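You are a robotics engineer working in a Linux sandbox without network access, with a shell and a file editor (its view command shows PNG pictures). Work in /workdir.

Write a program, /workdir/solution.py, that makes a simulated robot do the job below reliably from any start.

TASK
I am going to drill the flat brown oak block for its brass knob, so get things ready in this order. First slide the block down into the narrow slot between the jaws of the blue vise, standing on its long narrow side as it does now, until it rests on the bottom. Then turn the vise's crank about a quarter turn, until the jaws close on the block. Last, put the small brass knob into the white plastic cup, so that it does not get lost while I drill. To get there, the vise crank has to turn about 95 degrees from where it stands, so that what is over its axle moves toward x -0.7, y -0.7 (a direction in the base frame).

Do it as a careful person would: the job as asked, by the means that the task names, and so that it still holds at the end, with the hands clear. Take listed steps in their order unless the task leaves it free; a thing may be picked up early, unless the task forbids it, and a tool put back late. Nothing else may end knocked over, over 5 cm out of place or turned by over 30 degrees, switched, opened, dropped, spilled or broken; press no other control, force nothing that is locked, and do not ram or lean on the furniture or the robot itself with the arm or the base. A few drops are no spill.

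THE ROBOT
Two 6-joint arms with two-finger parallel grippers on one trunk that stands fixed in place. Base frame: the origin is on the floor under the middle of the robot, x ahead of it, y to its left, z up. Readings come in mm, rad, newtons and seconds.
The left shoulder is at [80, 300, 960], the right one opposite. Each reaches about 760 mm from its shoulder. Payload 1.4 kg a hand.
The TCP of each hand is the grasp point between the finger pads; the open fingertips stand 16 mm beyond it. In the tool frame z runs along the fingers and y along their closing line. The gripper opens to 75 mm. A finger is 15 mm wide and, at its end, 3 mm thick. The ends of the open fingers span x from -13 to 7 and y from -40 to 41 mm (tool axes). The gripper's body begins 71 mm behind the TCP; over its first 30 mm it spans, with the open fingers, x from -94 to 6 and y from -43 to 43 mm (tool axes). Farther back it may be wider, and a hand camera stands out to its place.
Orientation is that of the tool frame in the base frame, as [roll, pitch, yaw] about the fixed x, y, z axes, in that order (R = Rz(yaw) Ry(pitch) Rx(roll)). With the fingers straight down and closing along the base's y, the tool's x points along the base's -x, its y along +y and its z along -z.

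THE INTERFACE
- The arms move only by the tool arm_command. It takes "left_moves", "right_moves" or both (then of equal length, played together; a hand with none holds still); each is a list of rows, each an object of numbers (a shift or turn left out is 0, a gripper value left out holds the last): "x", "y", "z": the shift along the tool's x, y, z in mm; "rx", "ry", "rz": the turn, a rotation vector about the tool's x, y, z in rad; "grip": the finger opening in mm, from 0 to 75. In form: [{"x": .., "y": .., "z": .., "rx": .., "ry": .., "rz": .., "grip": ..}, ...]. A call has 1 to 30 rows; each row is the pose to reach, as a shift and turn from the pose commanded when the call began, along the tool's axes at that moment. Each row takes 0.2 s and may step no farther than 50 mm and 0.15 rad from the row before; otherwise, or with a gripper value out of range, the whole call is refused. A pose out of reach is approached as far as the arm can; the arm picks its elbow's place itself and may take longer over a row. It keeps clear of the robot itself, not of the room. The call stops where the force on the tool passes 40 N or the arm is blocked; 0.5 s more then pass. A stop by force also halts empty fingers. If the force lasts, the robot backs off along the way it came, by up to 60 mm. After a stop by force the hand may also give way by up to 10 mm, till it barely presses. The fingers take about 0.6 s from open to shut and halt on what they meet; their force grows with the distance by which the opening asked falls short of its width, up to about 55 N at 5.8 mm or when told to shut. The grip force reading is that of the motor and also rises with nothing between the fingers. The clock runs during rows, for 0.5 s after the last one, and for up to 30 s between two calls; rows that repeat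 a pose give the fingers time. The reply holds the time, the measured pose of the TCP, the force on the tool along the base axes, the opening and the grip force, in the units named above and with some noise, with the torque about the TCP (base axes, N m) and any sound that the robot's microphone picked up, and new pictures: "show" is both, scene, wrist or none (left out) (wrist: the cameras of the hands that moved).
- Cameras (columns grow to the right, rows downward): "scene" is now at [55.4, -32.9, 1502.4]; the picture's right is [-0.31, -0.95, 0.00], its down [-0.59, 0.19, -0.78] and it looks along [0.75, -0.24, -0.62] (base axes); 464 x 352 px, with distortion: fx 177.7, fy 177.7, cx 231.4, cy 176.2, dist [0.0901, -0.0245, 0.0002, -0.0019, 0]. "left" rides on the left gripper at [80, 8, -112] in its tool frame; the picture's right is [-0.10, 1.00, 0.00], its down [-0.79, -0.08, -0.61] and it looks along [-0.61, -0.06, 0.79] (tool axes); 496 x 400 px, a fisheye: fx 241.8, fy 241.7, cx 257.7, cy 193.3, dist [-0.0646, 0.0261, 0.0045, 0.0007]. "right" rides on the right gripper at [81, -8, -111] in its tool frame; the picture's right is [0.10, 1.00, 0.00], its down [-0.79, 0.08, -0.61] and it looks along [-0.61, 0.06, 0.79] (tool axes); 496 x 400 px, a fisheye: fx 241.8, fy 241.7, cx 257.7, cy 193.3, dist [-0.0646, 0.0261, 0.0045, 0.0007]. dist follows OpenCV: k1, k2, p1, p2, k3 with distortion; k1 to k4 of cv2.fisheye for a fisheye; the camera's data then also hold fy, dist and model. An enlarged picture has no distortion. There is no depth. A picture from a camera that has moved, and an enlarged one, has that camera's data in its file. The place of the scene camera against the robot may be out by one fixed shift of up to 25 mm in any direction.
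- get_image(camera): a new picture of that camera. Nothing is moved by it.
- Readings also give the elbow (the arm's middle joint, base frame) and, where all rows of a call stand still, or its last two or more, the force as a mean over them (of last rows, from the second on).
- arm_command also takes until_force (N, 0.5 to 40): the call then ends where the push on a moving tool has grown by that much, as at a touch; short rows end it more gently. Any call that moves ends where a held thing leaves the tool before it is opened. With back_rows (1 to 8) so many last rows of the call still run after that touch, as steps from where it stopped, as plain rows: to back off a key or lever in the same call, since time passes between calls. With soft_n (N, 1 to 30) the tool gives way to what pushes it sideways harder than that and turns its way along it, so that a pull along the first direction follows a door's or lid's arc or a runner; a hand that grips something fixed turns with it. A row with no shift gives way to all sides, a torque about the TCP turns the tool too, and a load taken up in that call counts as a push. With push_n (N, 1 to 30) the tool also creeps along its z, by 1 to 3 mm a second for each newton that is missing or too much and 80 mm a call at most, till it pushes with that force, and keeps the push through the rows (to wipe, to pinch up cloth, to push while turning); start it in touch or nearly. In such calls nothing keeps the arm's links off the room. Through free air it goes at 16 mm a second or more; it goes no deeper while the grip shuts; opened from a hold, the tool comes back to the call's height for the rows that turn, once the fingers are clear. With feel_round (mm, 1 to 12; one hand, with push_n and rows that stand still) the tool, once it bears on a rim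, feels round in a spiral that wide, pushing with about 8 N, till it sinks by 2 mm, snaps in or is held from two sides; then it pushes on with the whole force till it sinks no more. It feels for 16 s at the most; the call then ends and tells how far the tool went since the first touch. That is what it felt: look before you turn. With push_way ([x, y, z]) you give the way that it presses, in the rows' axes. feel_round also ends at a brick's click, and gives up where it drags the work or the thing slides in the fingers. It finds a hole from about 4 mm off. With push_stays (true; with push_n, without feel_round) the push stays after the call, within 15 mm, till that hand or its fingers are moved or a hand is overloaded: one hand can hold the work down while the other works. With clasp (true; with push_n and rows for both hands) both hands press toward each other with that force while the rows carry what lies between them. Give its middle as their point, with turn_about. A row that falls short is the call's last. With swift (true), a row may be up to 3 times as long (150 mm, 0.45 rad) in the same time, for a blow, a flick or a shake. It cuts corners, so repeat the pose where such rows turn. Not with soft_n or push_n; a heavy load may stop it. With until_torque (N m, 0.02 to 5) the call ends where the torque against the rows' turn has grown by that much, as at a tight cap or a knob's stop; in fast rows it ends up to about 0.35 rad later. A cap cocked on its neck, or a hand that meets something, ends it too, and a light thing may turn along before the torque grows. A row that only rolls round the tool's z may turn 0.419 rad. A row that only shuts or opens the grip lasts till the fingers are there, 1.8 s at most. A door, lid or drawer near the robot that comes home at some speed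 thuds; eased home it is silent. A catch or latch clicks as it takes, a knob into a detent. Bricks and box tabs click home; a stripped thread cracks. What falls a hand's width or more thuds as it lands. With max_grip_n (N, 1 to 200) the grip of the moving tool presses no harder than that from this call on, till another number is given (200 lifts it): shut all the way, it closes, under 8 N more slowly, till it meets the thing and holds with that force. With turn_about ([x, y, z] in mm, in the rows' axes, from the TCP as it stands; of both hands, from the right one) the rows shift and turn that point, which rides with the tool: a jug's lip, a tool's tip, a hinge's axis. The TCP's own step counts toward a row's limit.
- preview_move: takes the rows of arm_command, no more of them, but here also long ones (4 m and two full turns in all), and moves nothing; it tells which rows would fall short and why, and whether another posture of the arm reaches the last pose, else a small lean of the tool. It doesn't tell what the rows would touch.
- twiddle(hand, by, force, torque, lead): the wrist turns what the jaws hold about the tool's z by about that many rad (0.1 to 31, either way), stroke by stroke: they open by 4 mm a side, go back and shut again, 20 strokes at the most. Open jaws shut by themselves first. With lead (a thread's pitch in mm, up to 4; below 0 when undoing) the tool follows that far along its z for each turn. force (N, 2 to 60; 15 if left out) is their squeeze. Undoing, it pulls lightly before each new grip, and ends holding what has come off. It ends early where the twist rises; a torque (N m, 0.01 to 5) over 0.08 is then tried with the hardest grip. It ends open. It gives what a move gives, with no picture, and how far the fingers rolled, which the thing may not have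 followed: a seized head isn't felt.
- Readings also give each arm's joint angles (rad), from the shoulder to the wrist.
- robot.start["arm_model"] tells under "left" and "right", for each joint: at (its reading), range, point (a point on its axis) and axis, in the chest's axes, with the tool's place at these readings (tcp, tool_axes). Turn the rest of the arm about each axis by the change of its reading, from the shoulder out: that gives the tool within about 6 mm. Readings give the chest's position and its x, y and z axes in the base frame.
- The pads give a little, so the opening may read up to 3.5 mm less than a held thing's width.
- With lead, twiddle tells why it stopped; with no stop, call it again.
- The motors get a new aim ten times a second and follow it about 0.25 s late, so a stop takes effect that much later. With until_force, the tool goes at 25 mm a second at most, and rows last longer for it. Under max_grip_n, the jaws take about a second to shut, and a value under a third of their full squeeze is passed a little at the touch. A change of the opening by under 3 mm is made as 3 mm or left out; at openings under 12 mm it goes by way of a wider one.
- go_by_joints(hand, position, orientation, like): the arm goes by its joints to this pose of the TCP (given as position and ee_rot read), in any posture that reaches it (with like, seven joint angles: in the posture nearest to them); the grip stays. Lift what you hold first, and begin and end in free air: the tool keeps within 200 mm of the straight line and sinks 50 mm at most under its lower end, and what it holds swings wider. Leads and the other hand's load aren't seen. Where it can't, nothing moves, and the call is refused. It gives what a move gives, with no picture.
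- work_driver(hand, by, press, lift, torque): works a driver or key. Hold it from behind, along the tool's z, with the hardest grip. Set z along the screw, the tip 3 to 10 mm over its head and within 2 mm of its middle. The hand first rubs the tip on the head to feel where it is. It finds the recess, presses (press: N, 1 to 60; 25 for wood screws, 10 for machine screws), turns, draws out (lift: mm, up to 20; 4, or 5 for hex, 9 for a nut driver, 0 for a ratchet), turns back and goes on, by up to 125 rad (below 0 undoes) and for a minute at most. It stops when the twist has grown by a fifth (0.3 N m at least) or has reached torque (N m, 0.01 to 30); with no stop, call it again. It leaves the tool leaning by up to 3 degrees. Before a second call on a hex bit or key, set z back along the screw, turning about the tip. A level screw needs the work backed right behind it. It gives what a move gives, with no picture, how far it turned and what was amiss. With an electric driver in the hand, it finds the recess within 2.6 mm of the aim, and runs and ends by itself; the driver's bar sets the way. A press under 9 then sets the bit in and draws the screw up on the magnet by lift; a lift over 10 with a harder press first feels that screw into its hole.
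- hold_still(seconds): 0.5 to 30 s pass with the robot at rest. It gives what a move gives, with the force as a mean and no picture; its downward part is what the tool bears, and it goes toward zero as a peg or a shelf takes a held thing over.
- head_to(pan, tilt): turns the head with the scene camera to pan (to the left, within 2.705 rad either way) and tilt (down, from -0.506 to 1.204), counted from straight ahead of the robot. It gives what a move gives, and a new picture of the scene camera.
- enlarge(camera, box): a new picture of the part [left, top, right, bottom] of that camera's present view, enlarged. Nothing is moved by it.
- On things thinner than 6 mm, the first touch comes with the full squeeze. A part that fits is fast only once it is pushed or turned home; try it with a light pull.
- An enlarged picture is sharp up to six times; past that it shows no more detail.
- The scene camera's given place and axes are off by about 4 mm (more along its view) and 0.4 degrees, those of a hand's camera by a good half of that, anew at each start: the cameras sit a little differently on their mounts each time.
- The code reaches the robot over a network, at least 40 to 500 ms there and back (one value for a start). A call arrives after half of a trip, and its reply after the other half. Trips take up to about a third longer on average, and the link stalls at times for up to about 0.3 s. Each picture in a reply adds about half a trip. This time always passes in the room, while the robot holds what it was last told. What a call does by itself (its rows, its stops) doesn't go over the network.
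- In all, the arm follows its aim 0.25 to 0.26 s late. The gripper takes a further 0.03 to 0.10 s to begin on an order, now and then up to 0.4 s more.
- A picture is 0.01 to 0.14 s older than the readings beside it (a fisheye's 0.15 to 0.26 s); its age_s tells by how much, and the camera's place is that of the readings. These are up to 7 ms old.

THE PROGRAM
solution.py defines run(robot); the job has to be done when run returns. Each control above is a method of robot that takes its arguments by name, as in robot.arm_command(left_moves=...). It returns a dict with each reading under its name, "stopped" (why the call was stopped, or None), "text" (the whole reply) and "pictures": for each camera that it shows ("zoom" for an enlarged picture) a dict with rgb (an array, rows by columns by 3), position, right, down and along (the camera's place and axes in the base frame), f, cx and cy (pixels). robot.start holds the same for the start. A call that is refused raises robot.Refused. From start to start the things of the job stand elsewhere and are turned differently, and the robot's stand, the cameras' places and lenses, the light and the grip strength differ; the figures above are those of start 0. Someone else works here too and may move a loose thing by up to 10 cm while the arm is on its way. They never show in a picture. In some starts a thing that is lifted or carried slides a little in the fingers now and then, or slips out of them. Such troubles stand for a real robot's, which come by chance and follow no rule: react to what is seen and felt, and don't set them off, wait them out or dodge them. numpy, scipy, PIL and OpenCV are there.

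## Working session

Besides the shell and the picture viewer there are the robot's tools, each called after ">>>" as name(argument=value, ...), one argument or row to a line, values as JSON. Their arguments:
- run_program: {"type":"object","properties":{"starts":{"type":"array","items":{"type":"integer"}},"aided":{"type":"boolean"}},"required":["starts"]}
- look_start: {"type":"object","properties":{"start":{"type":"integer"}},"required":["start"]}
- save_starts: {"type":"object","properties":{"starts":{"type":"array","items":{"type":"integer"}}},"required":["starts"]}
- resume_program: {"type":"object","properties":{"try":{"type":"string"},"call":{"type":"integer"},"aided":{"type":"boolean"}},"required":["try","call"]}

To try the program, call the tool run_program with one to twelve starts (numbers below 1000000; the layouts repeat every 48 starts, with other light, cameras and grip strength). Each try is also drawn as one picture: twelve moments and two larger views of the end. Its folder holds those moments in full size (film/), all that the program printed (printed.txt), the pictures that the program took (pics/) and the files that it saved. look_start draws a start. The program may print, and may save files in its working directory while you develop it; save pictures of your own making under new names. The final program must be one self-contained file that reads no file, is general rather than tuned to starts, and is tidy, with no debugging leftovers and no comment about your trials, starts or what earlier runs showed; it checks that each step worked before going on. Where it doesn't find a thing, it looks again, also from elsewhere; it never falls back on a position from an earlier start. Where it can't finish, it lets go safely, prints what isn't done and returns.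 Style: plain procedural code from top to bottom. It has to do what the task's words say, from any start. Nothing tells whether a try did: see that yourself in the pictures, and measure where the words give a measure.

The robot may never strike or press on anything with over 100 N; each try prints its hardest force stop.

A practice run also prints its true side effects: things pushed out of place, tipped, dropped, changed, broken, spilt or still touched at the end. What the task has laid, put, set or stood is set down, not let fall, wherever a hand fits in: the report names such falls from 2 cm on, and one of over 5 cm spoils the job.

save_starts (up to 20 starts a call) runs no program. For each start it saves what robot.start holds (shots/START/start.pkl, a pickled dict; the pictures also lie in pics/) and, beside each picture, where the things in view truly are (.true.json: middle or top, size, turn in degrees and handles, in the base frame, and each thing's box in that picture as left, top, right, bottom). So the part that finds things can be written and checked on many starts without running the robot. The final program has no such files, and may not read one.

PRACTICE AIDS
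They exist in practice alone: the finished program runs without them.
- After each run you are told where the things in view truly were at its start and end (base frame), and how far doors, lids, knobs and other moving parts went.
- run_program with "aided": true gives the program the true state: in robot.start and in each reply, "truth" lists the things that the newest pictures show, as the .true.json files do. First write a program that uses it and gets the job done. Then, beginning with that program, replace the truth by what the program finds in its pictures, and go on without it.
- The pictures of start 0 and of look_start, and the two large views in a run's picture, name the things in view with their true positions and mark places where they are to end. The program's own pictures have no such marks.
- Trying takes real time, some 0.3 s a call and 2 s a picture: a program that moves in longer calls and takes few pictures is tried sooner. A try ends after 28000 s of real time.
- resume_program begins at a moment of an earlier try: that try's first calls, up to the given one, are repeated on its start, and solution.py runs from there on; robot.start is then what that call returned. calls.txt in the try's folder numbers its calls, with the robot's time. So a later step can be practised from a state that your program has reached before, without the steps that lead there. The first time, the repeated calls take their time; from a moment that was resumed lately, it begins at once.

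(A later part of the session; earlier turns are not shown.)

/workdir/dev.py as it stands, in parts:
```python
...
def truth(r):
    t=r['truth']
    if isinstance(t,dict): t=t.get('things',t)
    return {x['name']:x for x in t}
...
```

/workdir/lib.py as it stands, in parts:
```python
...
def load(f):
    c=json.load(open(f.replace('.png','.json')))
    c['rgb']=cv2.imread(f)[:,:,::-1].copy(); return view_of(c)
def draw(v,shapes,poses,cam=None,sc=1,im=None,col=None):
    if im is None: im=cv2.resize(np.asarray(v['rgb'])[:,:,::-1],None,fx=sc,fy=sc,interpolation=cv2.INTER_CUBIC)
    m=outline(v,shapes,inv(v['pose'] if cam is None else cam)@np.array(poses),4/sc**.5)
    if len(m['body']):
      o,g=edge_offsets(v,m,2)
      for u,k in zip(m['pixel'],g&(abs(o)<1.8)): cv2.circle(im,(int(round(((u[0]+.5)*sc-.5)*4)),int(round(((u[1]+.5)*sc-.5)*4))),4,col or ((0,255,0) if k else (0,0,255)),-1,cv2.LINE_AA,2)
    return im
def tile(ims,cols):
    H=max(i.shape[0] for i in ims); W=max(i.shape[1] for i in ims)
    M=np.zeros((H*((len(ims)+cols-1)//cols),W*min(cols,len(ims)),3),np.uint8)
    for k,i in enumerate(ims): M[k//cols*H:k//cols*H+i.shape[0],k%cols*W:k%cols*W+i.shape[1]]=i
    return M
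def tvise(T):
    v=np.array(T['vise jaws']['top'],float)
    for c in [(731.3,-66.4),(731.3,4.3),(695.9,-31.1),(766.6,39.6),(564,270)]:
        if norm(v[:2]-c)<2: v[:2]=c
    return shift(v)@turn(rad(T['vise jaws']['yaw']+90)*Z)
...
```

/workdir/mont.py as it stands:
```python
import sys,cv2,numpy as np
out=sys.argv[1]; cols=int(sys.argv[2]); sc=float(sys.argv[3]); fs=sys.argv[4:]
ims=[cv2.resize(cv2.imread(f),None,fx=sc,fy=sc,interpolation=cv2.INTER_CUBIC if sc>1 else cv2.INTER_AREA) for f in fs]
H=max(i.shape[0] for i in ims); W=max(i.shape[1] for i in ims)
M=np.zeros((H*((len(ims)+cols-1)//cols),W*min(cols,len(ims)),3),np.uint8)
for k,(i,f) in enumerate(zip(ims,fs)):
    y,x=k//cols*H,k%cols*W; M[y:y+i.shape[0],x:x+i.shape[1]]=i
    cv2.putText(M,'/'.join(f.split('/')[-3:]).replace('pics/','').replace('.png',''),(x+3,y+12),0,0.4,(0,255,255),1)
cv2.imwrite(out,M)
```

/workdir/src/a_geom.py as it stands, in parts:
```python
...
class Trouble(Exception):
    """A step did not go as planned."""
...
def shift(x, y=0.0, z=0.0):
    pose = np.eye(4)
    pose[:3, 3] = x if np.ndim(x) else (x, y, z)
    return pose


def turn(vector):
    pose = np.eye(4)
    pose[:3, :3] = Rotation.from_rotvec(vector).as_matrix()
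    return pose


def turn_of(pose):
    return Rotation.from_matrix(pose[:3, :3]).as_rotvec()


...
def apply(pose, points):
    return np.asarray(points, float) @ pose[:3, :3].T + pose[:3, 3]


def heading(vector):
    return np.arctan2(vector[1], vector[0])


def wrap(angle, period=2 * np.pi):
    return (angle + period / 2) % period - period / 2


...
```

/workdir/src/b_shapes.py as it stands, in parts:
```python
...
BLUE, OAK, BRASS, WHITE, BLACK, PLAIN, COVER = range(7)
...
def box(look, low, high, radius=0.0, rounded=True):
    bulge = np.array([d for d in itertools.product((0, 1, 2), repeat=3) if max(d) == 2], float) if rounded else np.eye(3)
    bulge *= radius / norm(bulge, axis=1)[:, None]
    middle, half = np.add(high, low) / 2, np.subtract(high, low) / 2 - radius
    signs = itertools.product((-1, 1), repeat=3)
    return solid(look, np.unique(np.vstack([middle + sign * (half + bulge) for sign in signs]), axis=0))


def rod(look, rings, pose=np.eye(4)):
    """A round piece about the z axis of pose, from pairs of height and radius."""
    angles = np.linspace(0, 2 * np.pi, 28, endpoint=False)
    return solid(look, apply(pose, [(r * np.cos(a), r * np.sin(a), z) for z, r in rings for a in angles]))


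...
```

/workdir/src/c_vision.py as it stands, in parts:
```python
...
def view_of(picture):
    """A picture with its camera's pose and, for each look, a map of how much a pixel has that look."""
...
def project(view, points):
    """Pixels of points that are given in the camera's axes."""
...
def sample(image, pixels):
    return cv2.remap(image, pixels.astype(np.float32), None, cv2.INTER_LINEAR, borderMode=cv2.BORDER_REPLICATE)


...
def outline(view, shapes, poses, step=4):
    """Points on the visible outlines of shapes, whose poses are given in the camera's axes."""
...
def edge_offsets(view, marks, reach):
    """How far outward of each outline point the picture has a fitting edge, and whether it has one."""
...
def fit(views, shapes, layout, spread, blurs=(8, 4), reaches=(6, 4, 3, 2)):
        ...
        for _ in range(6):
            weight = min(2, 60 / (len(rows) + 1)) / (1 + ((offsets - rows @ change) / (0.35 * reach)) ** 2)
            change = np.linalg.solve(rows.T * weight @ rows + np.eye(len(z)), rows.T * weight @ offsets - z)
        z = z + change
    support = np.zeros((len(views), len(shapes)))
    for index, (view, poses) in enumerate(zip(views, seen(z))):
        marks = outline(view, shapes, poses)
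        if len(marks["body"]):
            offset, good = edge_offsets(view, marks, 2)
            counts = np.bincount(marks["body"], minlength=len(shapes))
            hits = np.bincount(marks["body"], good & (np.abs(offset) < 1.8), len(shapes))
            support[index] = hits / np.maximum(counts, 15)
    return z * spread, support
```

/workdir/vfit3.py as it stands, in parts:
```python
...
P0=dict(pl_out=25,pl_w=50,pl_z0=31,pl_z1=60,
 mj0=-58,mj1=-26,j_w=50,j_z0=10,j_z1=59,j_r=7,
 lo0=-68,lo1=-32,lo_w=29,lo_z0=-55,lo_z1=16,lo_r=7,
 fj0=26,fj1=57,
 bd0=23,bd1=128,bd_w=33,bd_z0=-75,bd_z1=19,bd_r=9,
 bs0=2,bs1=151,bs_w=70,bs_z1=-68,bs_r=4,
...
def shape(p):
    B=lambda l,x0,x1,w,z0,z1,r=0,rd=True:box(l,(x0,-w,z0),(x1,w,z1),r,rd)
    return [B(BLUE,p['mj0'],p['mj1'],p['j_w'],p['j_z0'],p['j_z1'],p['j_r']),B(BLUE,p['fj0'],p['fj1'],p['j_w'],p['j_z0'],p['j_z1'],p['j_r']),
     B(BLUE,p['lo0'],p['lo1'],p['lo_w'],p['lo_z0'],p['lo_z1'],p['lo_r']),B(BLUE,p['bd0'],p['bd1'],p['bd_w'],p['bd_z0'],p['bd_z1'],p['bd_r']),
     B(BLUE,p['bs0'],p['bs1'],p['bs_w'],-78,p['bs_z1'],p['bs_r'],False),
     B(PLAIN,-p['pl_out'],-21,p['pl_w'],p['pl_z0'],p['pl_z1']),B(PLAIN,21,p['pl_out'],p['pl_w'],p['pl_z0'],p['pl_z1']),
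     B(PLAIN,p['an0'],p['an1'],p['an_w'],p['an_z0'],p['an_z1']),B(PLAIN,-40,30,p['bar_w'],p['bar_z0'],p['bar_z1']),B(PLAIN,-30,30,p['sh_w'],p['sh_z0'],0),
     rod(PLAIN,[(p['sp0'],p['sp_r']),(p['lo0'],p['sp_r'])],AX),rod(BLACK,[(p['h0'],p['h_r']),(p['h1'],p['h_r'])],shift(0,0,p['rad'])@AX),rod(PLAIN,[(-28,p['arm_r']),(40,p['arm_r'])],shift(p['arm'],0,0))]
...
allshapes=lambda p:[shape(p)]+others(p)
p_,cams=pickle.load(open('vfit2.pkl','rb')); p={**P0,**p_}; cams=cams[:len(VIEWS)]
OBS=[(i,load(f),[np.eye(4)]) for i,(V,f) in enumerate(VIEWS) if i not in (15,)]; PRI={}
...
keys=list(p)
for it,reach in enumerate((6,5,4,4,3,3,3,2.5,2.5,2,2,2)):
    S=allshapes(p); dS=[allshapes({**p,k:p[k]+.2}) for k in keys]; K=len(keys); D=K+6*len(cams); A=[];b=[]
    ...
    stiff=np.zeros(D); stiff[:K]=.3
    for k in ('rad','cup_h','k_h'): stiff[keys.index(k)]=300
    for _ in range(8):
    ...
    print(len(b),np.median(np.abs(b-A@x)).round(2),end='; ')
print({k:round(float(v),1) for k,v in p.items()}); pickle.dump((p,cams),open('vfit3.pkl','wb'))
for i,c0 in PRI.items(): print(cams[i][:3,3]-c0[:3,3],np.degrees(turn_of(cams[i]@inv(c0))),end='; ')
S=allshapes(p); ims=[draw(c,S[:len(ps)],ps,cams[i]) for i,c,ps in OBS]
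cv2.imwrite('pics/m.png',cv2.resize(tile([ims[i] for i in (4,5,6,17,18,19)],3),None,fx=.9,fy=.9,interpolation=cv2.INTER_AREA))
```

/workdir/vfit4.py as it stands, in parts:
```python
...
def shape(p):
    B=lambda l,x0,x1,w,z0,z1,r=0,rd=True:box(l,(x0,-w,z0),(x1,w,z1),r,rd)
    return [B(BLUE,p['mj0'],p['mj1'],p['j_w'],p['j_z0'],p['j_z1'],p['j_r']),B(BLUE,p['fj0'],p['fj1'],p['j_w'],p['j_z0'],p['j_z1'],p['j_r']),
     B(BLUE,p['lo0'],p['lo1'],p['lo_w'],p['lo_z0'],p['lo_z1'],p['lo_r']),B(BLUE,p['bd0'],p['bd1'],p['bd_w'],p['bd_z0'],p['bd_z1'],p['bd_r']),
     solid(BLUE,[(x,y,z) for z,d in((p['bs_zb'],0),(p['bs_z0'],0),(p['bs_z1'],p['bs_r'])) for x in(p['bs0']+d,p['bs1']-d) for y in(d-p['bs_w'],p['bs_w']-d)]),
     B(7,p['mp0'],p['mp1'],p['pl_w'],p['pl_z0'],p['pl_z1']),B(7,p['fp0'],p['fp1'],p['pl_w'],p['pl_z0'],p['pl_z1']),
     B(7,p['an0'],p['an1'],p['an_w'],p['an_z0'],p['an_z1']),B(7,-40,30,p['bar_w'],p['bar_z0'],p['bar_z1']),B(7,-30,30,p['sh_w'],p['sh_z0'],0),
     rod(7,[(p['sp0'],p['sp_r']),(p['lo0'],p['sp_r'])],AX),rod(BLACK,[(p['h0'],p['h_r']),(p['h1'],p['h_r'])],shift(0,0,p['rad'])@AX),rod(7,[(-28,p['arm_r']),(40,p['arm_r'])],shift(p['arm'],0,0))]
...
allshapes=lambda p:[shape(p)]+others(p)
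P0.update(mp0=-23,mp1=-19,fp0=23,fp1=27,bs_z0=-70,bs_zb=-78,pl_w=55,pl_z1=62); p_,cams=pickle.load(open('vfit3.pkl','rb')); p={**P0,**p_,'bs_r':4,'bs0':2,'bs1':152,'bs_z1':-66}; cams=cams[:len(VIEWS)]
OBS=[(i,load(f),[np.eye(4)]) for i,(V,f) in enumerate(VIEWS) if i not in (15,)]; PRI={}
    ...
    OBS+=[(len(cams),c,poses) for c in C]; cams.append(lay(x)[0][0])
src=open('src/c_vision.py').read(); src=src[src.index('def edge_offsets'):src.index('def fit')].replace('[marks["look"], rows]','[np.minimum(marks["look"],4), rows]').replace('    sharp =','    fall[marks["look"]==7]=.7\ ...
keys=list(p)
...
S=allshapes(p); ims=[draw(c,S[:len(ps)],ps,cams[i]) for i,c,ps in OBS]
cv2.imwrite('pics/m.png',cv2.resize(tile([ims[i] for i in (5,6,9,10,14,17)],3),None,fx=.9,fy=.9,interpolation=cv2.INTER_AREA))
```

View /workdir/pics/m.png

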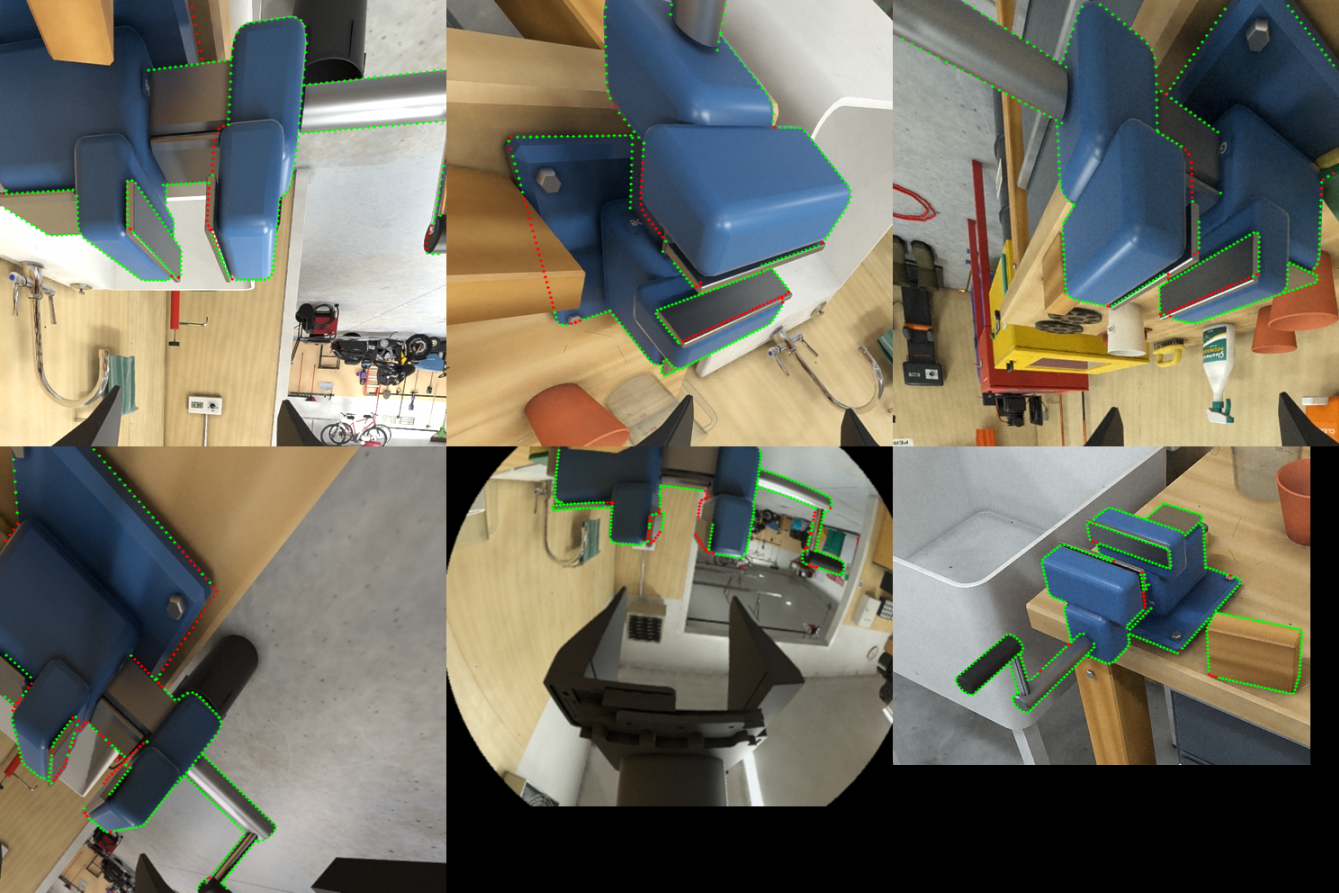

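```bash
cd /workdir && python3 - <<'E'
s=open('vfit3.py').read()
s=s.replace("B(BLUE,p['mj0'],p['mj1']","B(BLUE,-p['fj1'],-p['fj0']")
s=s.replace("p_,cams=pickle.load(open('vfit3.pkl','rb'))","XX").replace("p_,cams=pickle.load(open('vfit2.pkl','rb')); p={**P0,**p_};","P0.update(pl_out=27,pl_w=55,pl_z1=61,pl_z0=33.5,bs_r=4,bs0=1.5,bs1=152.5,bs_z1=-64,bs_w=74,lo1=-28,fj0=27); p_,cams=pickle.load(open('vfit4.pkl','rb')); p={k:P0[k] if k[:2] in('pl','bs') or k=='lo1' else p_[k] for k in P0};")
s=s.replace("('rad','cup_h','k_h')","('rad','cup_h','k_h','bs_r','pl_out')").replace("open('vfit3.pkl','wb')","open('vfit5.pkl','wb')").replace("(4,5,6,17,18,19)","(5,6,9,10,14,17)").replace("(6,5,4,4,3,3,3,","(8,6,5,4,4,3,3,3,")
open('vfit5.py','w').write(s)
E
time python3 vfit5.py | head -1
```

```text
17085 0.3; 17039 0.28; 17041 0.27; 16970 0.25; 16970 0.25; 16931 0.23; 16915 0.23; 16932 0.23; 16888 0.23; 16882 0.23; 16828 0.22; 16823 0.22; 16823 0.22; {'pl_out': 26.7, 'pl_w': 54.6, 'pl_z0': 34.1, 'pl_z1': 61.3, 'mj0': -58.4, 'mj1': -25.4, 'j_w': 54.7, 'j_z0': 7.2, 'j_z1': 61.5, 'j_r': 7.9, 'lo0': -68.4, 'lo1': -25.8, 'lo_w': 29.7, 'lo_z0': -57.6, 'lo_z1': 12.0, 'lo_r': 10.1, 'fj0': 22.2, 'fj1': 60.5, 'bd0': 26.9, 'bd1': 132.4, 'bd_w': 34.3, 'bd_z0': -74.9, 'bd_z1': 21.2, 'bd_r': 8.5, 'bs0': 1.9, 'bs1': 155.2, 'bs_w': 70.9, 'bs_z1': -67.0, 'bs_r': 4.0, 'an0': 60.0, 'an1': 122.3, 'an_w': 29.8, 'an_z0': 24.5, 'an_z1': 28.1, 'bar_w': 18.1, 'bar_z0': -45.1, 'bar_z1': -8.0, 'sh_w': 21.5, 'sh_z0': -5.1, 'sp_r': 10.8, 'sp0': -170.8, 'h0': -223.0, 'h1': -159.9, 'h_r': 10.6, 'arm': -163.2, 'arm_r': 6.2, 'rad': 75.0, 'ch': 1.9, 'cup_r0': 36.0, 'cup_r1': 42.2, 'cup_h': 100.0, 'k_r0': 14.3, 'k_r1': 15.7, 'k_z1': 3.5, 'k_z2': 9.3, 'k_rn': 6.5, 'k_z3': 15.0, 'k_z4': 21.0, 'k_rt': 9.9, 'k_z5': 27.2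, 'k_h': 27.0}
real	0m33.014s
user	0m38.498s
sys	0m1.032s
```

View /workdir/pics/m.png

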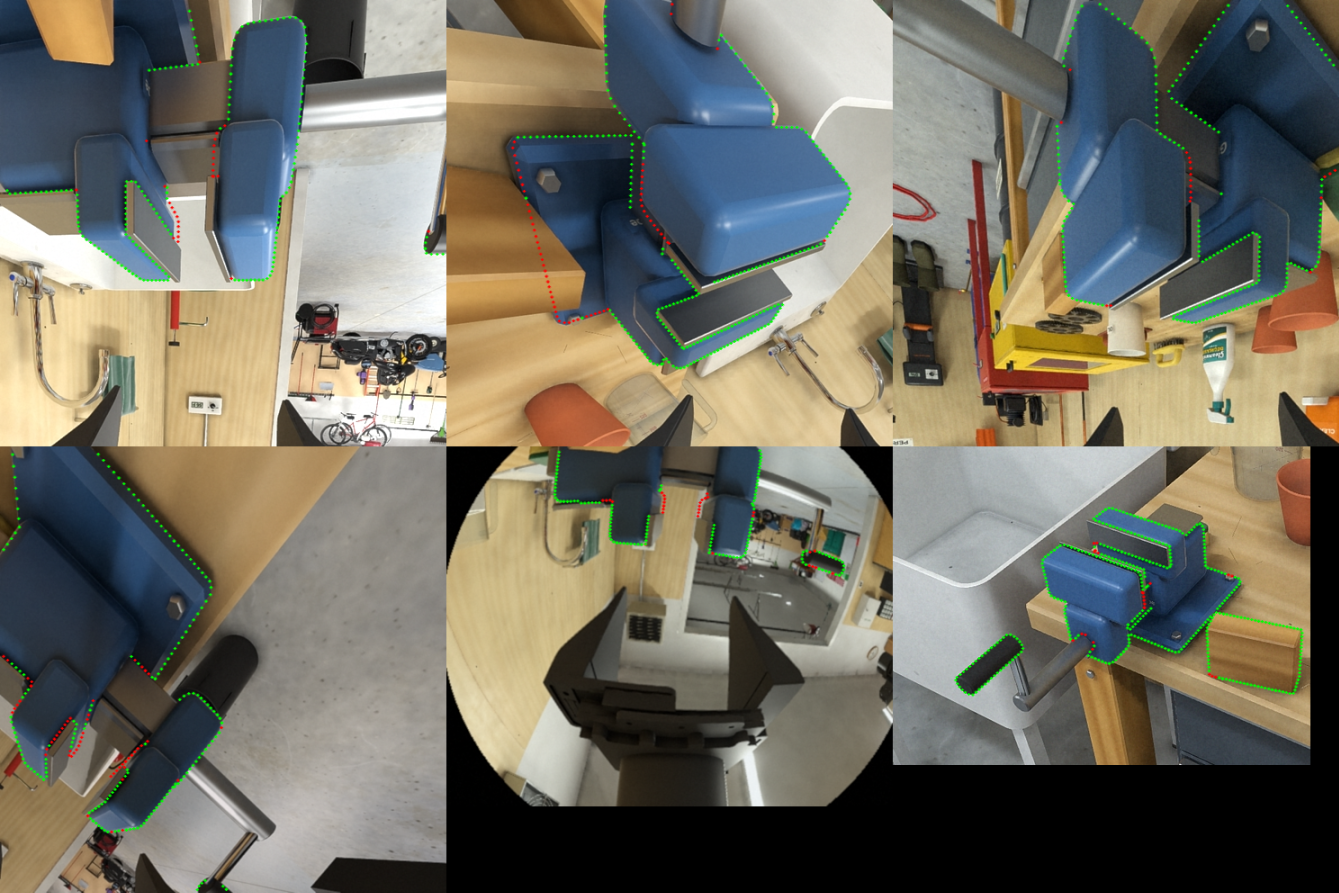

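```bash
cd /workdir && cat >> src/b_shapes.py <<'E'

# The vise's frame: origin in the middle of the slot's floor, x along the spindle away from the crank, z up.
AXLE = shift(0, 0, -28)
CRANK_RADIUS = 75
BENCH_IN_VISE = -78
BENCH_EDGE = -28
JAW_TOP = 62
VISE = [box(BLUE, (-60.5, -54.7, 7), (-27, 54.7, 61.5), 8), box(BLUE, (27, -54.7, 7), (60.5, 54.7, 61.5), 8),
        box(BLUE, (-68.4, -29.7, -57.6), (-26.5, 29.7, 12), 10), box(BLUE, (27, -34.2, -75), (132.5, 34.2, 21), 9),
        box(BLUE, (2, -71, -78), (155, 71, -67), 4, rounded=False),
        box(PLAIN, (-27, -54.7, 34), (-21, 54.7, 61.3)), box(PLAIN, (21, -54.7, 34), (27, 54.7, 61.3)),
        box(PLAIN, (60, -29, 22), (133, 29, 28)), box(PLAIN, (-40, -19, -45), (30, 19, 0)),
        rod(PLAIN, [(-172, 10.8), (-68, 10.8)], AXLE @ turn(np.pi / 2 * Y))]
CRANK = [rod(BLACK, [(-223, 10.6), (-160, 10.6)], shift(0, 0, CRANK_RADIUS) @ turn(np.pi / 2 * Y)),
         rod(PLAIN, [(0, 6), (68, 6)], shift(-163.5))]
BLOCK_HALF = np.array([50, 15, 37.5])
BLOCK = [box(OAK, -BLOCK_HALF, BLOCK_HALF, 2, rounded=False)]
KNOB = [rod(BRASS, [(-13.5, 14.3), (-10, 15.7), (-4.2, 15.7), (1.5, 6.5)]), rod(BRASS, [(1.5, 6.5), (7.5, 6.5)]),
        rod(BRASS, [(7.5, 6.5), (12.5, 9.8), (13.5, 9.8)])]
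CUP = [rod(WHITE, [(-50, 36), (50, 42.2)])]

E
python3 mont.py pics/m.png 3 1 runs/009_start9/pics/040_zoom.png runs/009_start9/pics/041_right.png runs/009_start9/pics/043_zoom.png
```

```text
(no output)
```

View /workdir/pics/m.png

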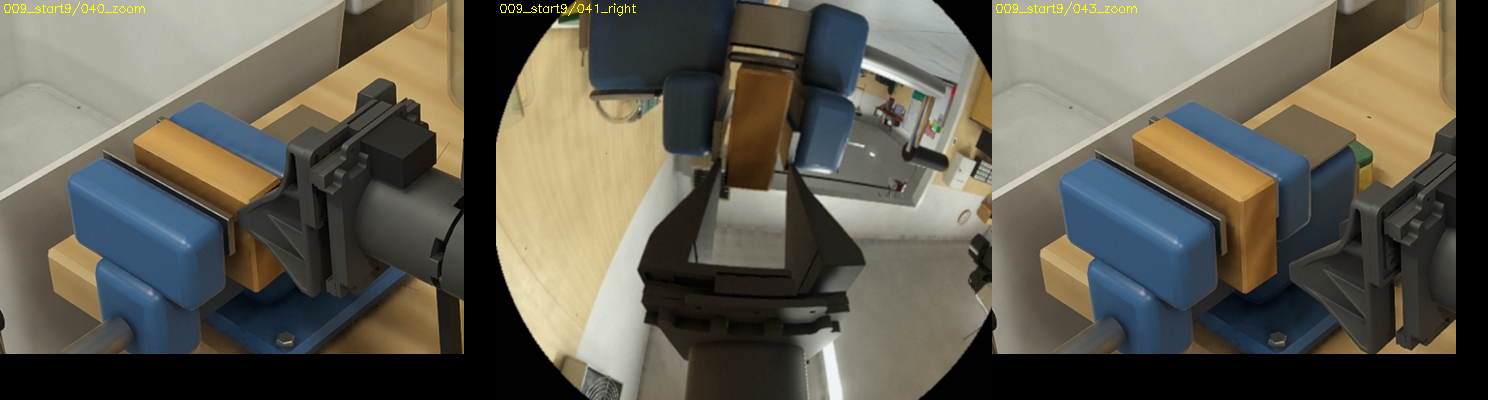

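```bash
cd /workdir && cat > src/d_scene.py <<'E'

# ---------------------------------------------------------------- finding things with the head camera

BENCH_GUESS = 880
WORK_AREA = ((-60, -640), (340, 100))
BLOCK_STANCES = {"standing": (np.eye(4), 37.5), "flat": (turn(np.pi / 2 * X), 15), "on end": (turn(np.pi / 2 * Y), 50)}
SHAPES = {"vise": VISE, "crank": CRANK, "block": BLOCK, "knob": KNOB, "cup": CUP}
world = {}


def crank_pose(vise, angle):
    return vise @ AXLE @ turn(angle * X)


def on_plane(view, pixels, height):
    """Where the rays through pixels of the head camera meet a level plane."""
    flat = (np.asarray(pixels, float) - (view["cx"], view["cy"])) / view["f"]
    rays = np.concatenate([flat, np.ones(flat.shape[:-1] + (1,))], axis=-1)
    for _ in range(0 if view.get("dist") is None else 6):
        rays[..., :2] += 0.8 * (pixels - project(view, rays)) / view["f"]
    rays = rays @ view["pose"][:3, :3].T
    eye = view["pose"][:3, 3]
    return eye + rays * ((height - eye[2]) / np.minimum(rays[..., 2:], -1e-3))


def spots(view, look, size, height, allowed, count):
    """The places on a level plane where a patch of this look and about this size stands out most."""
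    rows, columns = view["shade"].shape[:2]
    places = on_plane(view, np.dstack(np.meshgrid(np.arange(columns), np.arange(rows))), height)
    blur = 0.25 * size * view["f"] / (1.3 * (view["pose"][2, 3] - height))
    image = view["maps"][look]
    contrast = cv2.GaussianBlur(image, (0, 0), blur) - cv2.GaussianBlur(image, (0, 0), 2.5 * blur)
    peaks = (contrast == cv2.dilate(contrast, np.ones((2 * int(blur) + 3,) * 2))) & (contrast > 0.05) & allowed(places)
    return places[peaks][np.argsort(-contrast[peaks])[:count]]


def close_up(robot, points, margin):
    """An enlarged picture of the head camera that shows these points with a margin in mm."""
    scene = world["scene"]
    local = apply(inv(scene["pose"]), np.atleast_2d(points))
    pixels = project(scene, local)
    size = np.array(scene["shade"].shape[1::-1])
    half = np.ptp(pixels, axis=0) / 2 + margin * scene["f"] / local[:, 2].mean()
    half = size * np.clip((half / size).max(), 0.085, 0.5)
    middle = np.clip((pixels.min(axis=0) + pixels.max(axis=0)) / 2, half, size - half)
    corners = [int(value) for value in np.r_[middle - half, middle + half]]
    return view_of(robot.enlarge(camera="scene", box=corners)["pictures"]["zoom"])


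def look_toward(robot, pan, tilt=0.7):
    world["scene"] = view_of(robot.head_to(pan=float(pan), tilt=tilt)["pictures"]["scene"])


def fit_level(view, name, pose, spread, covers=(), **stages):
    """Fit a thing that may shift and turn about the vertical. Returns its support and its pose."""
    others = [key for key in SHAPES if key in world and key != name]
    shapes = [SHAPES[name]] + [[(COVER, *piece[1:]) for piece in SHAPES[key]] for key in others] + [c[0] for c in covers]
    fixed = [world[key] for key in others] + [c[1] for c in covers]

    def placed(x):
        return shift(x[:3] + pose[:3, 3]) @ turn(x[3] * Z) @ shift(-pose[:3, 3]) @ pose

    x, support = fit([view], shapes, lambda x: ([view["pose"]], [placed(x)] + fixed), spread, **stages)
    return support[0, 0], placed(x)


def best_of(fits):
    return max(fits, key=lambda found: found[0], default=(0, None))


def vise_in(view, spot):
    guesses = [shift(spot) @ turn((heading(spot) + yaw) * Z) @ shift(-20, 0, 5) for yaw in rad(np.arange(-100, 101, 20))]
    support, pose = best_of(fit_level(view, "vise", guess, (20, 20, 10, 0.15), blurs=(8,), reaches=(6, 4))
                            for guess in guesses)
    return fit_level(view, "vise", pose, (10, 10, 12, 0.05), blurs=(4,))


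def crank_in(view, guesses, covers=()):
    """The crank's angle from straight up, with its support."""
    vise = world["vise"]
    shapes = [CRANK, [(COVER, *piece[1:]) for piece in VISE]] + [c[0] for c in covers]
    fits = []
    for guess in guesses:
        x, support = fit([view], shapes, lambda x: (
            [view["pose"]], [shift(x[1:]) @ crank_pose(vise, guess + x[0]), vise] + [c[1] for c in covers]),
            (0.25, 0.7, 0.7, 0.7), blurs=(5,), reaches=(4, 3, 2))
        fits.append((support[0, 0], guess + x[0]))
    return best_of(fits)


def find_vise(robot):
    for pan in (0, 0.7, -0.7):
        look_toward(robot, pan)
        for spot in spots(world["scene"], BLUE, 150, BENCH_GUESS + 75, lambda p: norm(p[..., :2], axis=-1) < 1100, 3):
            support, pose = vise_in(close_up(robot, spot, 190), spot)
            if support < 0.55:
                continue
            look_toward(robot, heading(apply(pose, (0, -150, 0)) - (50, 0, 0)))
            view = close_up(robot, apply(pose, [(-225, 0, 50), (-225, -80, -30), (150, 0, 0)]), 70)
            support, pose = fit_level(view, "vise", pose, (10, 10, 12, 0.05))
            if support >= 0.55:
                world["vise"] = pose
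                return
    raise Trouble("the vise is not to be seen")


def bench_height():
    return world["vise"][2, 3] + BENCH_IN_VISE


def stances_of(name):
    if name == "block":
        return [(turn(yaw * Z) @ lie, height) for lie, height in BLOCK_STANCES.values() for yaw in rad(np.arange(0, 180, 30))]
    return [(np.eye(4), 13.5 if name == "knob" else 50)]


def in_work_area(places):
    local = apply(inv(world["vise"]), places)[..., :2]
    return np.all((local > WORK_AREA[0]) & (local < WORK_AREA[1]), axis=-1)


def thing_in(view, name, spot):
    """Fit a loose thing that stands on the bench about where the ray to spot passes."""
    pixel = project(view, apply(inv(view["pose"]), spot))
    guesses = [shift(on_plane(view, pixel, bench_height() + height)) @ lie for lie, height in stances_of(name)]
    reach = 8 if name == "knob" else 18
    fits = [fit_level(view, name, guess, (reach, reach, 1.5, 0.25), blurs=(8,), reaches=(6, 4)) for guess in guesses]
    fits.sort(key=lambda found: -found[0])
    return best_of(fit_level(view, name, pose, (4, 4, 2, 0.1), blurs=(), reaches=(4, 3, 2)) for _, pose in fits[:4])


def find_on_bench(robot, name):
    """Look for a loose thing all over the bench and note its pose. Returns whether it was found."""
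    world.pop(name, None)
    look, size, height = {"block": (OAK, 70, 35), "knob": (BRASS, 28, 13), "cup": (WHITE, 90, 50)}[name]
    (near, right), (far, left) = WORK_AREA
    corners = apply(world["vise"], [(x, y, BENCH_IN_VISE + 40) for x in (near, far) for y in (right, left)])
    found = []
    for spot in spots(close_up(robot, corners, 10), look, size, bench_height() + height, in_work_area, 5):
        found.append(thing_in(close_up(robot, spot, 100), name, spot))
        if found[-1][0] > 0.8:
            break
    support, pose = best_of(found)
    if support > 0.6:
        world[name] = pose
    return name in world

E
cat > t3.py <<'E'
from lib import *
ims=[]
for s in (48,49,50,51,52,53,54,55,56,58,59,72):
    T=json.load(open(f'runs/019_start{s}/truth.json')); V=tvise(T); L=lambda k:load(f'runs/019_start{s}/pics/00{k}.png'); world.clear()
    t=time.time(); sc=L('3_scene'); sp=spots(sc,BLUE,150,955,lambda p:norm(p[...,:2],axis=-1)<1100,3); z=L('4_zoom'); su,p=vise_in(z,sp[0]); world['vise']=p
    cs,ca=crank_in(z,rad(np.arange(0,360,30)))
    print(s,'vise %.2f'%su,(inv(V)@p)[:3,3],'%.1f'%np.degrees(turn_of(inv(V)@p)[2]),'crank %.2f %.1f'%(cs,np.degrees(ca)),'%.1fs'%(time.time()-t),end=' | '); w=L('5_zoom')
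    for name,key,k,(look,size,h) in (('cup','oil measuring cup',8,(WHITE,90,50)),('block','oak block',6,(OAK,70,35)),('knob','cabinet knob',7,(BRASS,28,13))):
        t=time.time(); sp=spots(w,look,size,bench_height()+h,in_work_area,5); tr=apply(p@inv(V),T[key]['centre']); d=norm((sp-tr)[:,:2],axis=1); i=d.argmin()
        su,q=thing_in(L(f'{k}_zoom'),name,sp[i]); world[name]=q
        false=[round(thing_in(w,name,x)[0],2) for j,x in enumerate(sp) if j!=i] if 'f' in sys.argv else ''
        print(name,'#%d d%d %.2f'%(i,d[i],su),q[:3,3]-tr,'%.1f z%.0f'%(np.degrees(wrap(heading((V@inv(p)@q)[:3,0])-rad(T[key]['yaw']),np.pi)),q[2,2]) if name=='block' else '',*false,'%.1fs'%(time.time()-t),end=' | ')
    print()
E
python3 t3.py f
```

```text
48 vise 0.97 [-8.9 -6.  10.2] -0.2 crank 1.00 0.6 0.9s | cup #0 d3 1.00 [-0.1  0.3 -0.5]  0.29 0.24 0.21 0.27 0.2s | block #0 d16 1.00 [-1.5  0.4  0.7] -0.6 z1 0.33 0.3 0.44 0.38 1.6s | knob #0 d1 1.00 [-2.   1.1  0.6]  0.07 0.0 0.0 0.0 0.2s | 
49 vise 0.94 [-18.  -10.1   9.9] 0.3 crank 1.00 -0.3 0.9s | cup #0 d29 0.99 [-1.4 -0.5  0.5]  0.27 0.3 0.28 0.32 0.2s | block #0 d6 0.98 [-2.6  0.5  2.3] -0.7 z1 0.31 0.37 0.48 0.46 1.6s | knob #0 d2 1.00 [-1.4  0.3  0.9]  0.4 0.0 0.0 0.0 0.2s | 
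50 vise 0.96 [-0.6  6.9 10.7] -0.3 crank 1.00 0.1 0.8s | cup #0 d19 0.97 [-2.1  0.1  1.1]  0.3 0.1 0.1s | block #0 d14 0.97 [-2.   0.9  1.5] -0.0 z1 0.55 0.48 0.48 0.33 1.6s | knob #0 d4 1.00 [-1.9  1.5  1.9]  0.13 0.0 0.0 0.0 0.2s | 
51 vise 0.92 [12.9 -9.5  5.5] -0.1 crank 1.00 -0.2 0.8s | cup #0 d33 0.99 [ 0.7 -0.1  1.4]  0.22 0.41 0.17 0.1s | block #0 d30 1.00 [ 0.4 -0.1  0.9] -0.1 z1 0.41 0.46 0.36 0.4 1.6s | knob #0 d5 1.00 [ 0.8 -1.1  1.7]  0.0 0.0 0.27 0.0 0.2s | 
52 vise 0.96 [-5.7 -3.1  3.9] 0.1 crank 1.00 0.9 0.8s | cup #0 d8 0.98 [ 2.4  1.8 -2.3]  0.33 0.35 0.2 0.31 0.2s | block #0 d26 1.00 [ 2.9  1.5 -2.6] 0.5 z1 0.34 0.35 0.38 0.38 1.7s | knob #0 d8 1.00 [ 1.5  2.9 -0.8]  0.0 0.0 0.0 0.0 0.2s | 
53 vise 0.97 [13.2  4.8 10.6] -0.3 crank 1.00 0.0 0.9s | cup #0 d18 1.00 [-1.7  0.1  1.5]  0.27 0.31 0.18 0.2s | block #0 d18 1.00 [ 0.  -0.6 -0.7] -0.1 z1 1.0 0.41 0.52 0.45 1.7s | knob #0 d5 1.00 [-0.  -1.  -0.2]  0.07 0.0 0.27 0.0 0.2s | 
54 vise 0.96 [-5.9 17.  -1.1] 0.3 crank 1.00 -0.4 0.9s | cup #0 d37 0.99 [-2.3  0.4  0.9]  0.09 0.22 0.17 0.19 0.2s | block #0 d16 1.00 [-2.5  0.9  2.6] 0.0 z1 0.37 0.34 0.45 0.4 1.6s | knob #0 d5 1.00 [-2.2  0.7  1.8]  0.33 0.0 0.0 0.13 0.2s | 
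55 vise 0.98 [15.7 10.4  8.7] 0.4 crank 1.00 -0.4 0.9s | cup #0 d34 0.99 [-2.9  0.2  0.8]  0.34 0.29 0.17 0.2s | block #0 d15 0.97 [-1.4  0.6  0.2] 0.0 z1 0.46 0.46 0.5 0.47 1.7s | knob #0 d3 1.00 [-2.7  0.6  0.8]  0.33 0.0 0.13 0.0 0.2s | 
56 vise 0.92 [19.3  3.5  5. ] 0.0 crank 1.00 -0.4 0.9s | cup #0 d29 0.99 [-2.1  0.2  1.6]  0.19 0.23 0.26 0.2s | block #0 d27 0.94 [-4.1  0.8  3.9] -0.4 z1 0.47 0.56 0.43 0.38 1.7s | knob #0 d4 1.00 [-1.3 -0.3  1.6]  0.0 0.33 0.0 0.0 0.2s | 
58 vise 0.98 [ 8.5 17.5  7.6] 0.4 crank 1.00 -0.6 0.9s | cup #0 d25 0.99 [-3.9  0.3  0.6]  0.17 0.3 0.14 0.2s | block #0 d35 0.99 [-3.7  0.6  1.6] -0.2 z1 0.44 0.27 0.31 0.53 1.8s | knob #0 d0 1.00 [-3.5  1.6  1. ]  0.47 0.0 0.0 0.0 0.2s | 
59 vise 0.93 [4.9 9.2 8.6] 0.1 crank 1.00 -0.1 0.8s | cup #0 d27 0.98 [-0.7  0.1 -0.4]  0.25 0.28 0.23 0.2s | block #0 d9 0.99 [-3.   0.6  2.4] -0.5 z1 0.37 0.48 0.44 0.42 1.5s | knob #0 d5 1.00 [-1.5  0.3  1.3]  0.0 0.0 0.0 0.0 0.1s | 
72 vise 0.97 [ 5.2 17.4  4.4] -0.3 crank 0.98 0.7 0.8s | cup #0 d27 1.00 [ 2.9  1.8 -3.5]  0.8 0.25 0.29 0.11 0.2s | block #0 d19 0.81 [ 17.    2.1 -17.8] 0.3 z0 0.53 0.41 0.42 0.45 1.6s | knob #0 d7 1.00 [-1.1  2.2  1.5]  0.07 0.0 0.0 0.33 0.2s | 
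```

```bash
cd /workdir && cat > t4.py <<'E'
from lib import *
s=72
T=json.load(open(f'runs/019_start{s}/truth.json')); V=tvise(T); L=lambda k:load(f'runs/019_start{s}/pics/00{k}.png')
sc=L('3_scene'); sp=spots(sc,BLUE,150,955,lambda p:norm(p[...,:2],axis=-1)<1100,3); z=L('4_zoom'); su,p=vise_in(z,sp[0]); world['vise']=p; w=L('5_zoom'); v=L('6_zoom')
sp=spots(w,OAK,70,bench_height()+35,in_work_area,5); su,q=thing_in(v,'block',sp[0])
b=T['oak block']; su2,q2=fit_level(v,'block',p@inv(V)@shift(b['centre'])@turn(rad(b['yaw'])*Z),(5,5,2,.05)); print(su,su2)
pixel = project(v, apply(inv(v["pose"]), sp[0]))
print([round(fit_level(v,'block',shift(on_plane(v, pixel, bench_height() + height)) @ lie,(18,18,1.5,.25),blurs=(8,), reaches=(6, 4))[0],2) for lie, height in stances_of('block')])
sp=spots(w,WHITE,90,bench_height()+50,in_work_area,5)
cv2.imwrite('pics/m.png',tile([draw(v,[BLOCK],[q]),draw(v,[BLOCK],[q2]),draw(w,[CUP],[thing_in(w,'cup',sp[1])[1]])],3))
E
python3 t4.py
```

```text
0.8135593220338984 0.7226890756302521
[np.float64(0.34), np.float64(0.36), np.float64(0.99), np.float64(1.0), np.float64(1.0), np.float64(0.37), np.float64(0.43), np.float64(0.43), np.float64(0.86), np.float64(0.86), np.float64(0.86), np.float64(0.42), np.float64(0.33), np.float64(0.24), np.float64(0.26), np.float64(0.45), np.float64(0.08), np.float64(0.24)]
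```

View /workdir/pics/m.png

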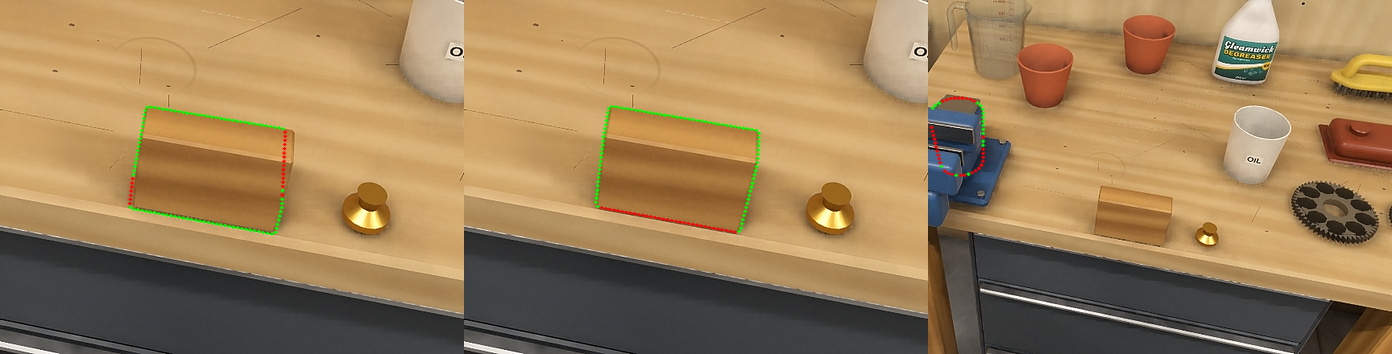

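```bash
cd /workdir && cat >> t4.py <<'E'
m=outline(v,[BLOCK],[inv(v['pose'])@q2]); o,g=edge_offsets(v,m,2); k=m['point'][:,2]<-34
print(o[k],g[k].astype(int)); st=np.arange(-8,8.1,1); ln=m['pixel'][k][:,None]+st[None,:,None]*m['normal'][k][:,None]
np.set_printoptions(precision=2); print(sample(v['maps'][OAK],ln).mean(0)); print(sample(v['maps'][BLACK],ln).mean(0))
E
python3 t4.py | tail -4
```

```text
[-0.5  2.1  2.1  2.   2.1  2.1  2.1  2.1  2.1  2.2  2.1  2.1  2.2  2.1  2.2  2.1  2.3  2.2  2.2  2.1  2.1  2.2  2.1  2.1  2.   2.2  2.1  2.1  2.2  2.2  2.1  2.2  2.3
  2.3  0.1] [1 1 1 1 1 1 1 1 1 1 1 1 1 1 1 1 1 1 1 1 1 1 1 1 1 1 1 1 1 1 1 1 1 1 1]
[3.18 3.16 3.15 3.14 3.14 3.1  2.94 2.81 2.82 2.7  2.24 1.84 1.84 1.91 1.92 1.92 1.91]
[-6.74 -6.74 -6.75 -6.75 -6.75 -6.74 -6.74 -6.65 -6.45 -6.41 -6.76 -7.17 -7.27 -7.26 -7.27 -7.27 -7.28]
```

```bash
cd /workdir && python3 - <<'E'
import re
def sub(f,a,b):
    s=open(f).read(); assert a in s,a; open(f,'w').write(s.replace(a,b))
sub('src/c_vision.py','''            offset, good = edge_offsets(view, marks, 2)
            counts = np.bincount(marks["body"], minlength=len(shapes))
            hits = np.bincount(marks["body"], good & (np.abs(offset) < 1.8), len(shapes))
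            support[index] = hits / np.maximum(counts, 15)''','''            offset, good = edge_offsets(view, marks, 2.5)
            slack = 1.3 + 0.5 * view["f"] / norm(poses[marks["body"], :3, 3], axis=1)
            hits = np.bincount(marks["body"], good * np.exp(-0.5 * (offset / slack) ** 2), len(shapes))
            support[index] = hits / np.maximum(np.bincount(marks["body"], minlength=len(shapes)), 20)''')
sub('src/b_shapes.py','BLOCK_HALF, 2, rounded','BLOCK_HALF, 1.2, rounded')
sub('src/d_scene.py','(340, 100))','(340, -50))')
sub('src/d_scene.py','for _, pose in fits[:4])','for _, pose in fits[:6])')
E
cat > sub.py <<'E'
def sub(f,a,b):
    f='/workdir/src/'+f if '/' not in f else f
    s=open(f).read(); assert s.count(a)==1,(s.count(a),a); open(f,'w').write(s.replace(a,b))
E
python3 t3.py | cut -c1-220
```

```text
48 vise 0.93 [-8.9 -6.  10.2] -0.2 crank 1.00 0.6 1.0s | cup #0 d3 0.99 [-0.1  0.3 -0.5]  0.1s | block #0 d16 0.97 [ 1.7 -0.6 -2.9] -0.1 z1 0.5s | knob #0 d1 0.98 [-2.   1.1  0.6]  0.1s | 
49 vise 0.91 [-18.  -10.1   9.9] 0.3 crank 0.99 -0.3 0.9s | cup #0 d29 0.99 [-1.4 -0.5  0.5]  0.1s | block #0 d6 0.96 [-0.1 -0.  -0.6] -0.4 z1 0.5s | knob #0 d2 0.99 [-1.4  0.3  0.9]  0.1s | 
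50 vise 0.94 [-0.6  6.9 10.7] -0.3 crank 1.00 0.1 0.9s | cup #0 d19 0.98 [-2.2  0.2  1.2]  0.1s | block #0 d14 0.95 [ 1.5 -0.5 -2.6] -0.4 z1 0.5s | knob #0 d4 0.98 [-1.9  1.5  1.9]  0.1s | 
51 vise 0.88 [12.9 -9.5  5.5] -0.1 crank 1.00 -0.1 0.9s | cup #0 d33 0.97 [ 0.7 -0.1  1.4]  0.1s | block #0 d30 0.98 [ 4.8 -1.1 -3.6] -0.3 z1 0.5s | knob #0 d5 0.98 [ 0.8 -1.1  1.7]  0.1s | 
52 vise 0.90 [-5.7 -3.1  3.9] 0.1 crank 0.97 0.9 1.0s | cup #0 d8 0.97 [ 2.4  1.8 -2.3]  0.1s | block #0 d26 0.98 [ 6.1  1.8 -6.2] 0.6 z1 0.6s | knob #0 d8 0.99 [ 1.5  2.9 -0.8]  0.1s | 
53 vise 0.95 [13.2  4.8 10.6] -0.3 crank 0.99 0.1 0.9s | cup #0 d18 0.99 [-1.7  0.1  1.5]  0.1s | block #0 d18 0.96 [ 3.4 -1.5 -4.6] -0.2 z1 0.5s | knob #0 d5 0.96 [-0.  -1.  -0.2]  0.1s | 
54 vise 0.94 [-6.  17.  -1.1] 0.2 crank 0.99 -0.4 0.9s | cup #0 d37 0.99 [-2.3  0.4  0.9]  0.1s | block #0 d16 0.98 [-0.2  0.2 -0.4] 0.2 z1 0.5s | knob #0 d5 0.99 [-2.2  0.7  1.8]  0.1s | 
55 vise 0.95 [15.7 10.4  8.7] 0.4 crank 0.99 -0.2 0.9s | cup #0 d34 0.98 [-2.9  0.2  0.8]  0.1s | block #0 d15 0.96 [ 2.  -0.1 -3.1] 0.2 z1 0.5s | knob #0 d3 0.99 [-2.7  0.6  0.8]  0.1s | 
56 vise 0.89 [19.3  3.5  5. ] 0.0 crank 1.00 -0.2 0.8s | cup #0 d29 0.99 [-2.1  0.2  1.6]  0.1s | block #0 d27 0.93 [ 0.1  0.2 -0.4] -0.7 z1 0.5s | knob #0 d4 0.97 [-1.3 -0.3  1.6]  0.1s | 
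58 vise 0.95 [ 8.5 17.5  7.6] 0.4 crank 0.99 -0.4 0.9s | cup #0 d25 0.99 [-4.   0.3  0.6]  0.1s | block #0 d35 0.98 [ 1.2 -0.6 -3.4] -0.3 z1 0.5s | knob #0 d0 0.99 [-3.5  1.6  1. ]  0.1s | 
59 vise 0.90 [4.8 9.1 8.7] 0.1 crank 1.00 -0.0 0.9s | cup #0 d27 0.98 [-0.6  0.1 -0.5]  0.1s | block #0 d9 0.96 [-0.5  0.1 -0.4] -0.3 z1 0.5s | knob #0 d5 0.98 [-1.4  0.4  1.3]  0.1s | 
72 vise 0.91 [ 5.2 17.4  4.5] -0.3 crank 0.97 0.7 0.9s | cup #0 d27 0.99 [ 2.9  1.8 -3.5]  0.1s | block #0 d19 0.97 [-0.3  1.  -0.6] 0.0 z1 0.5s | knob #0 d7 0.99 [-0.9  2.2  1.4]  0.1s | 
```

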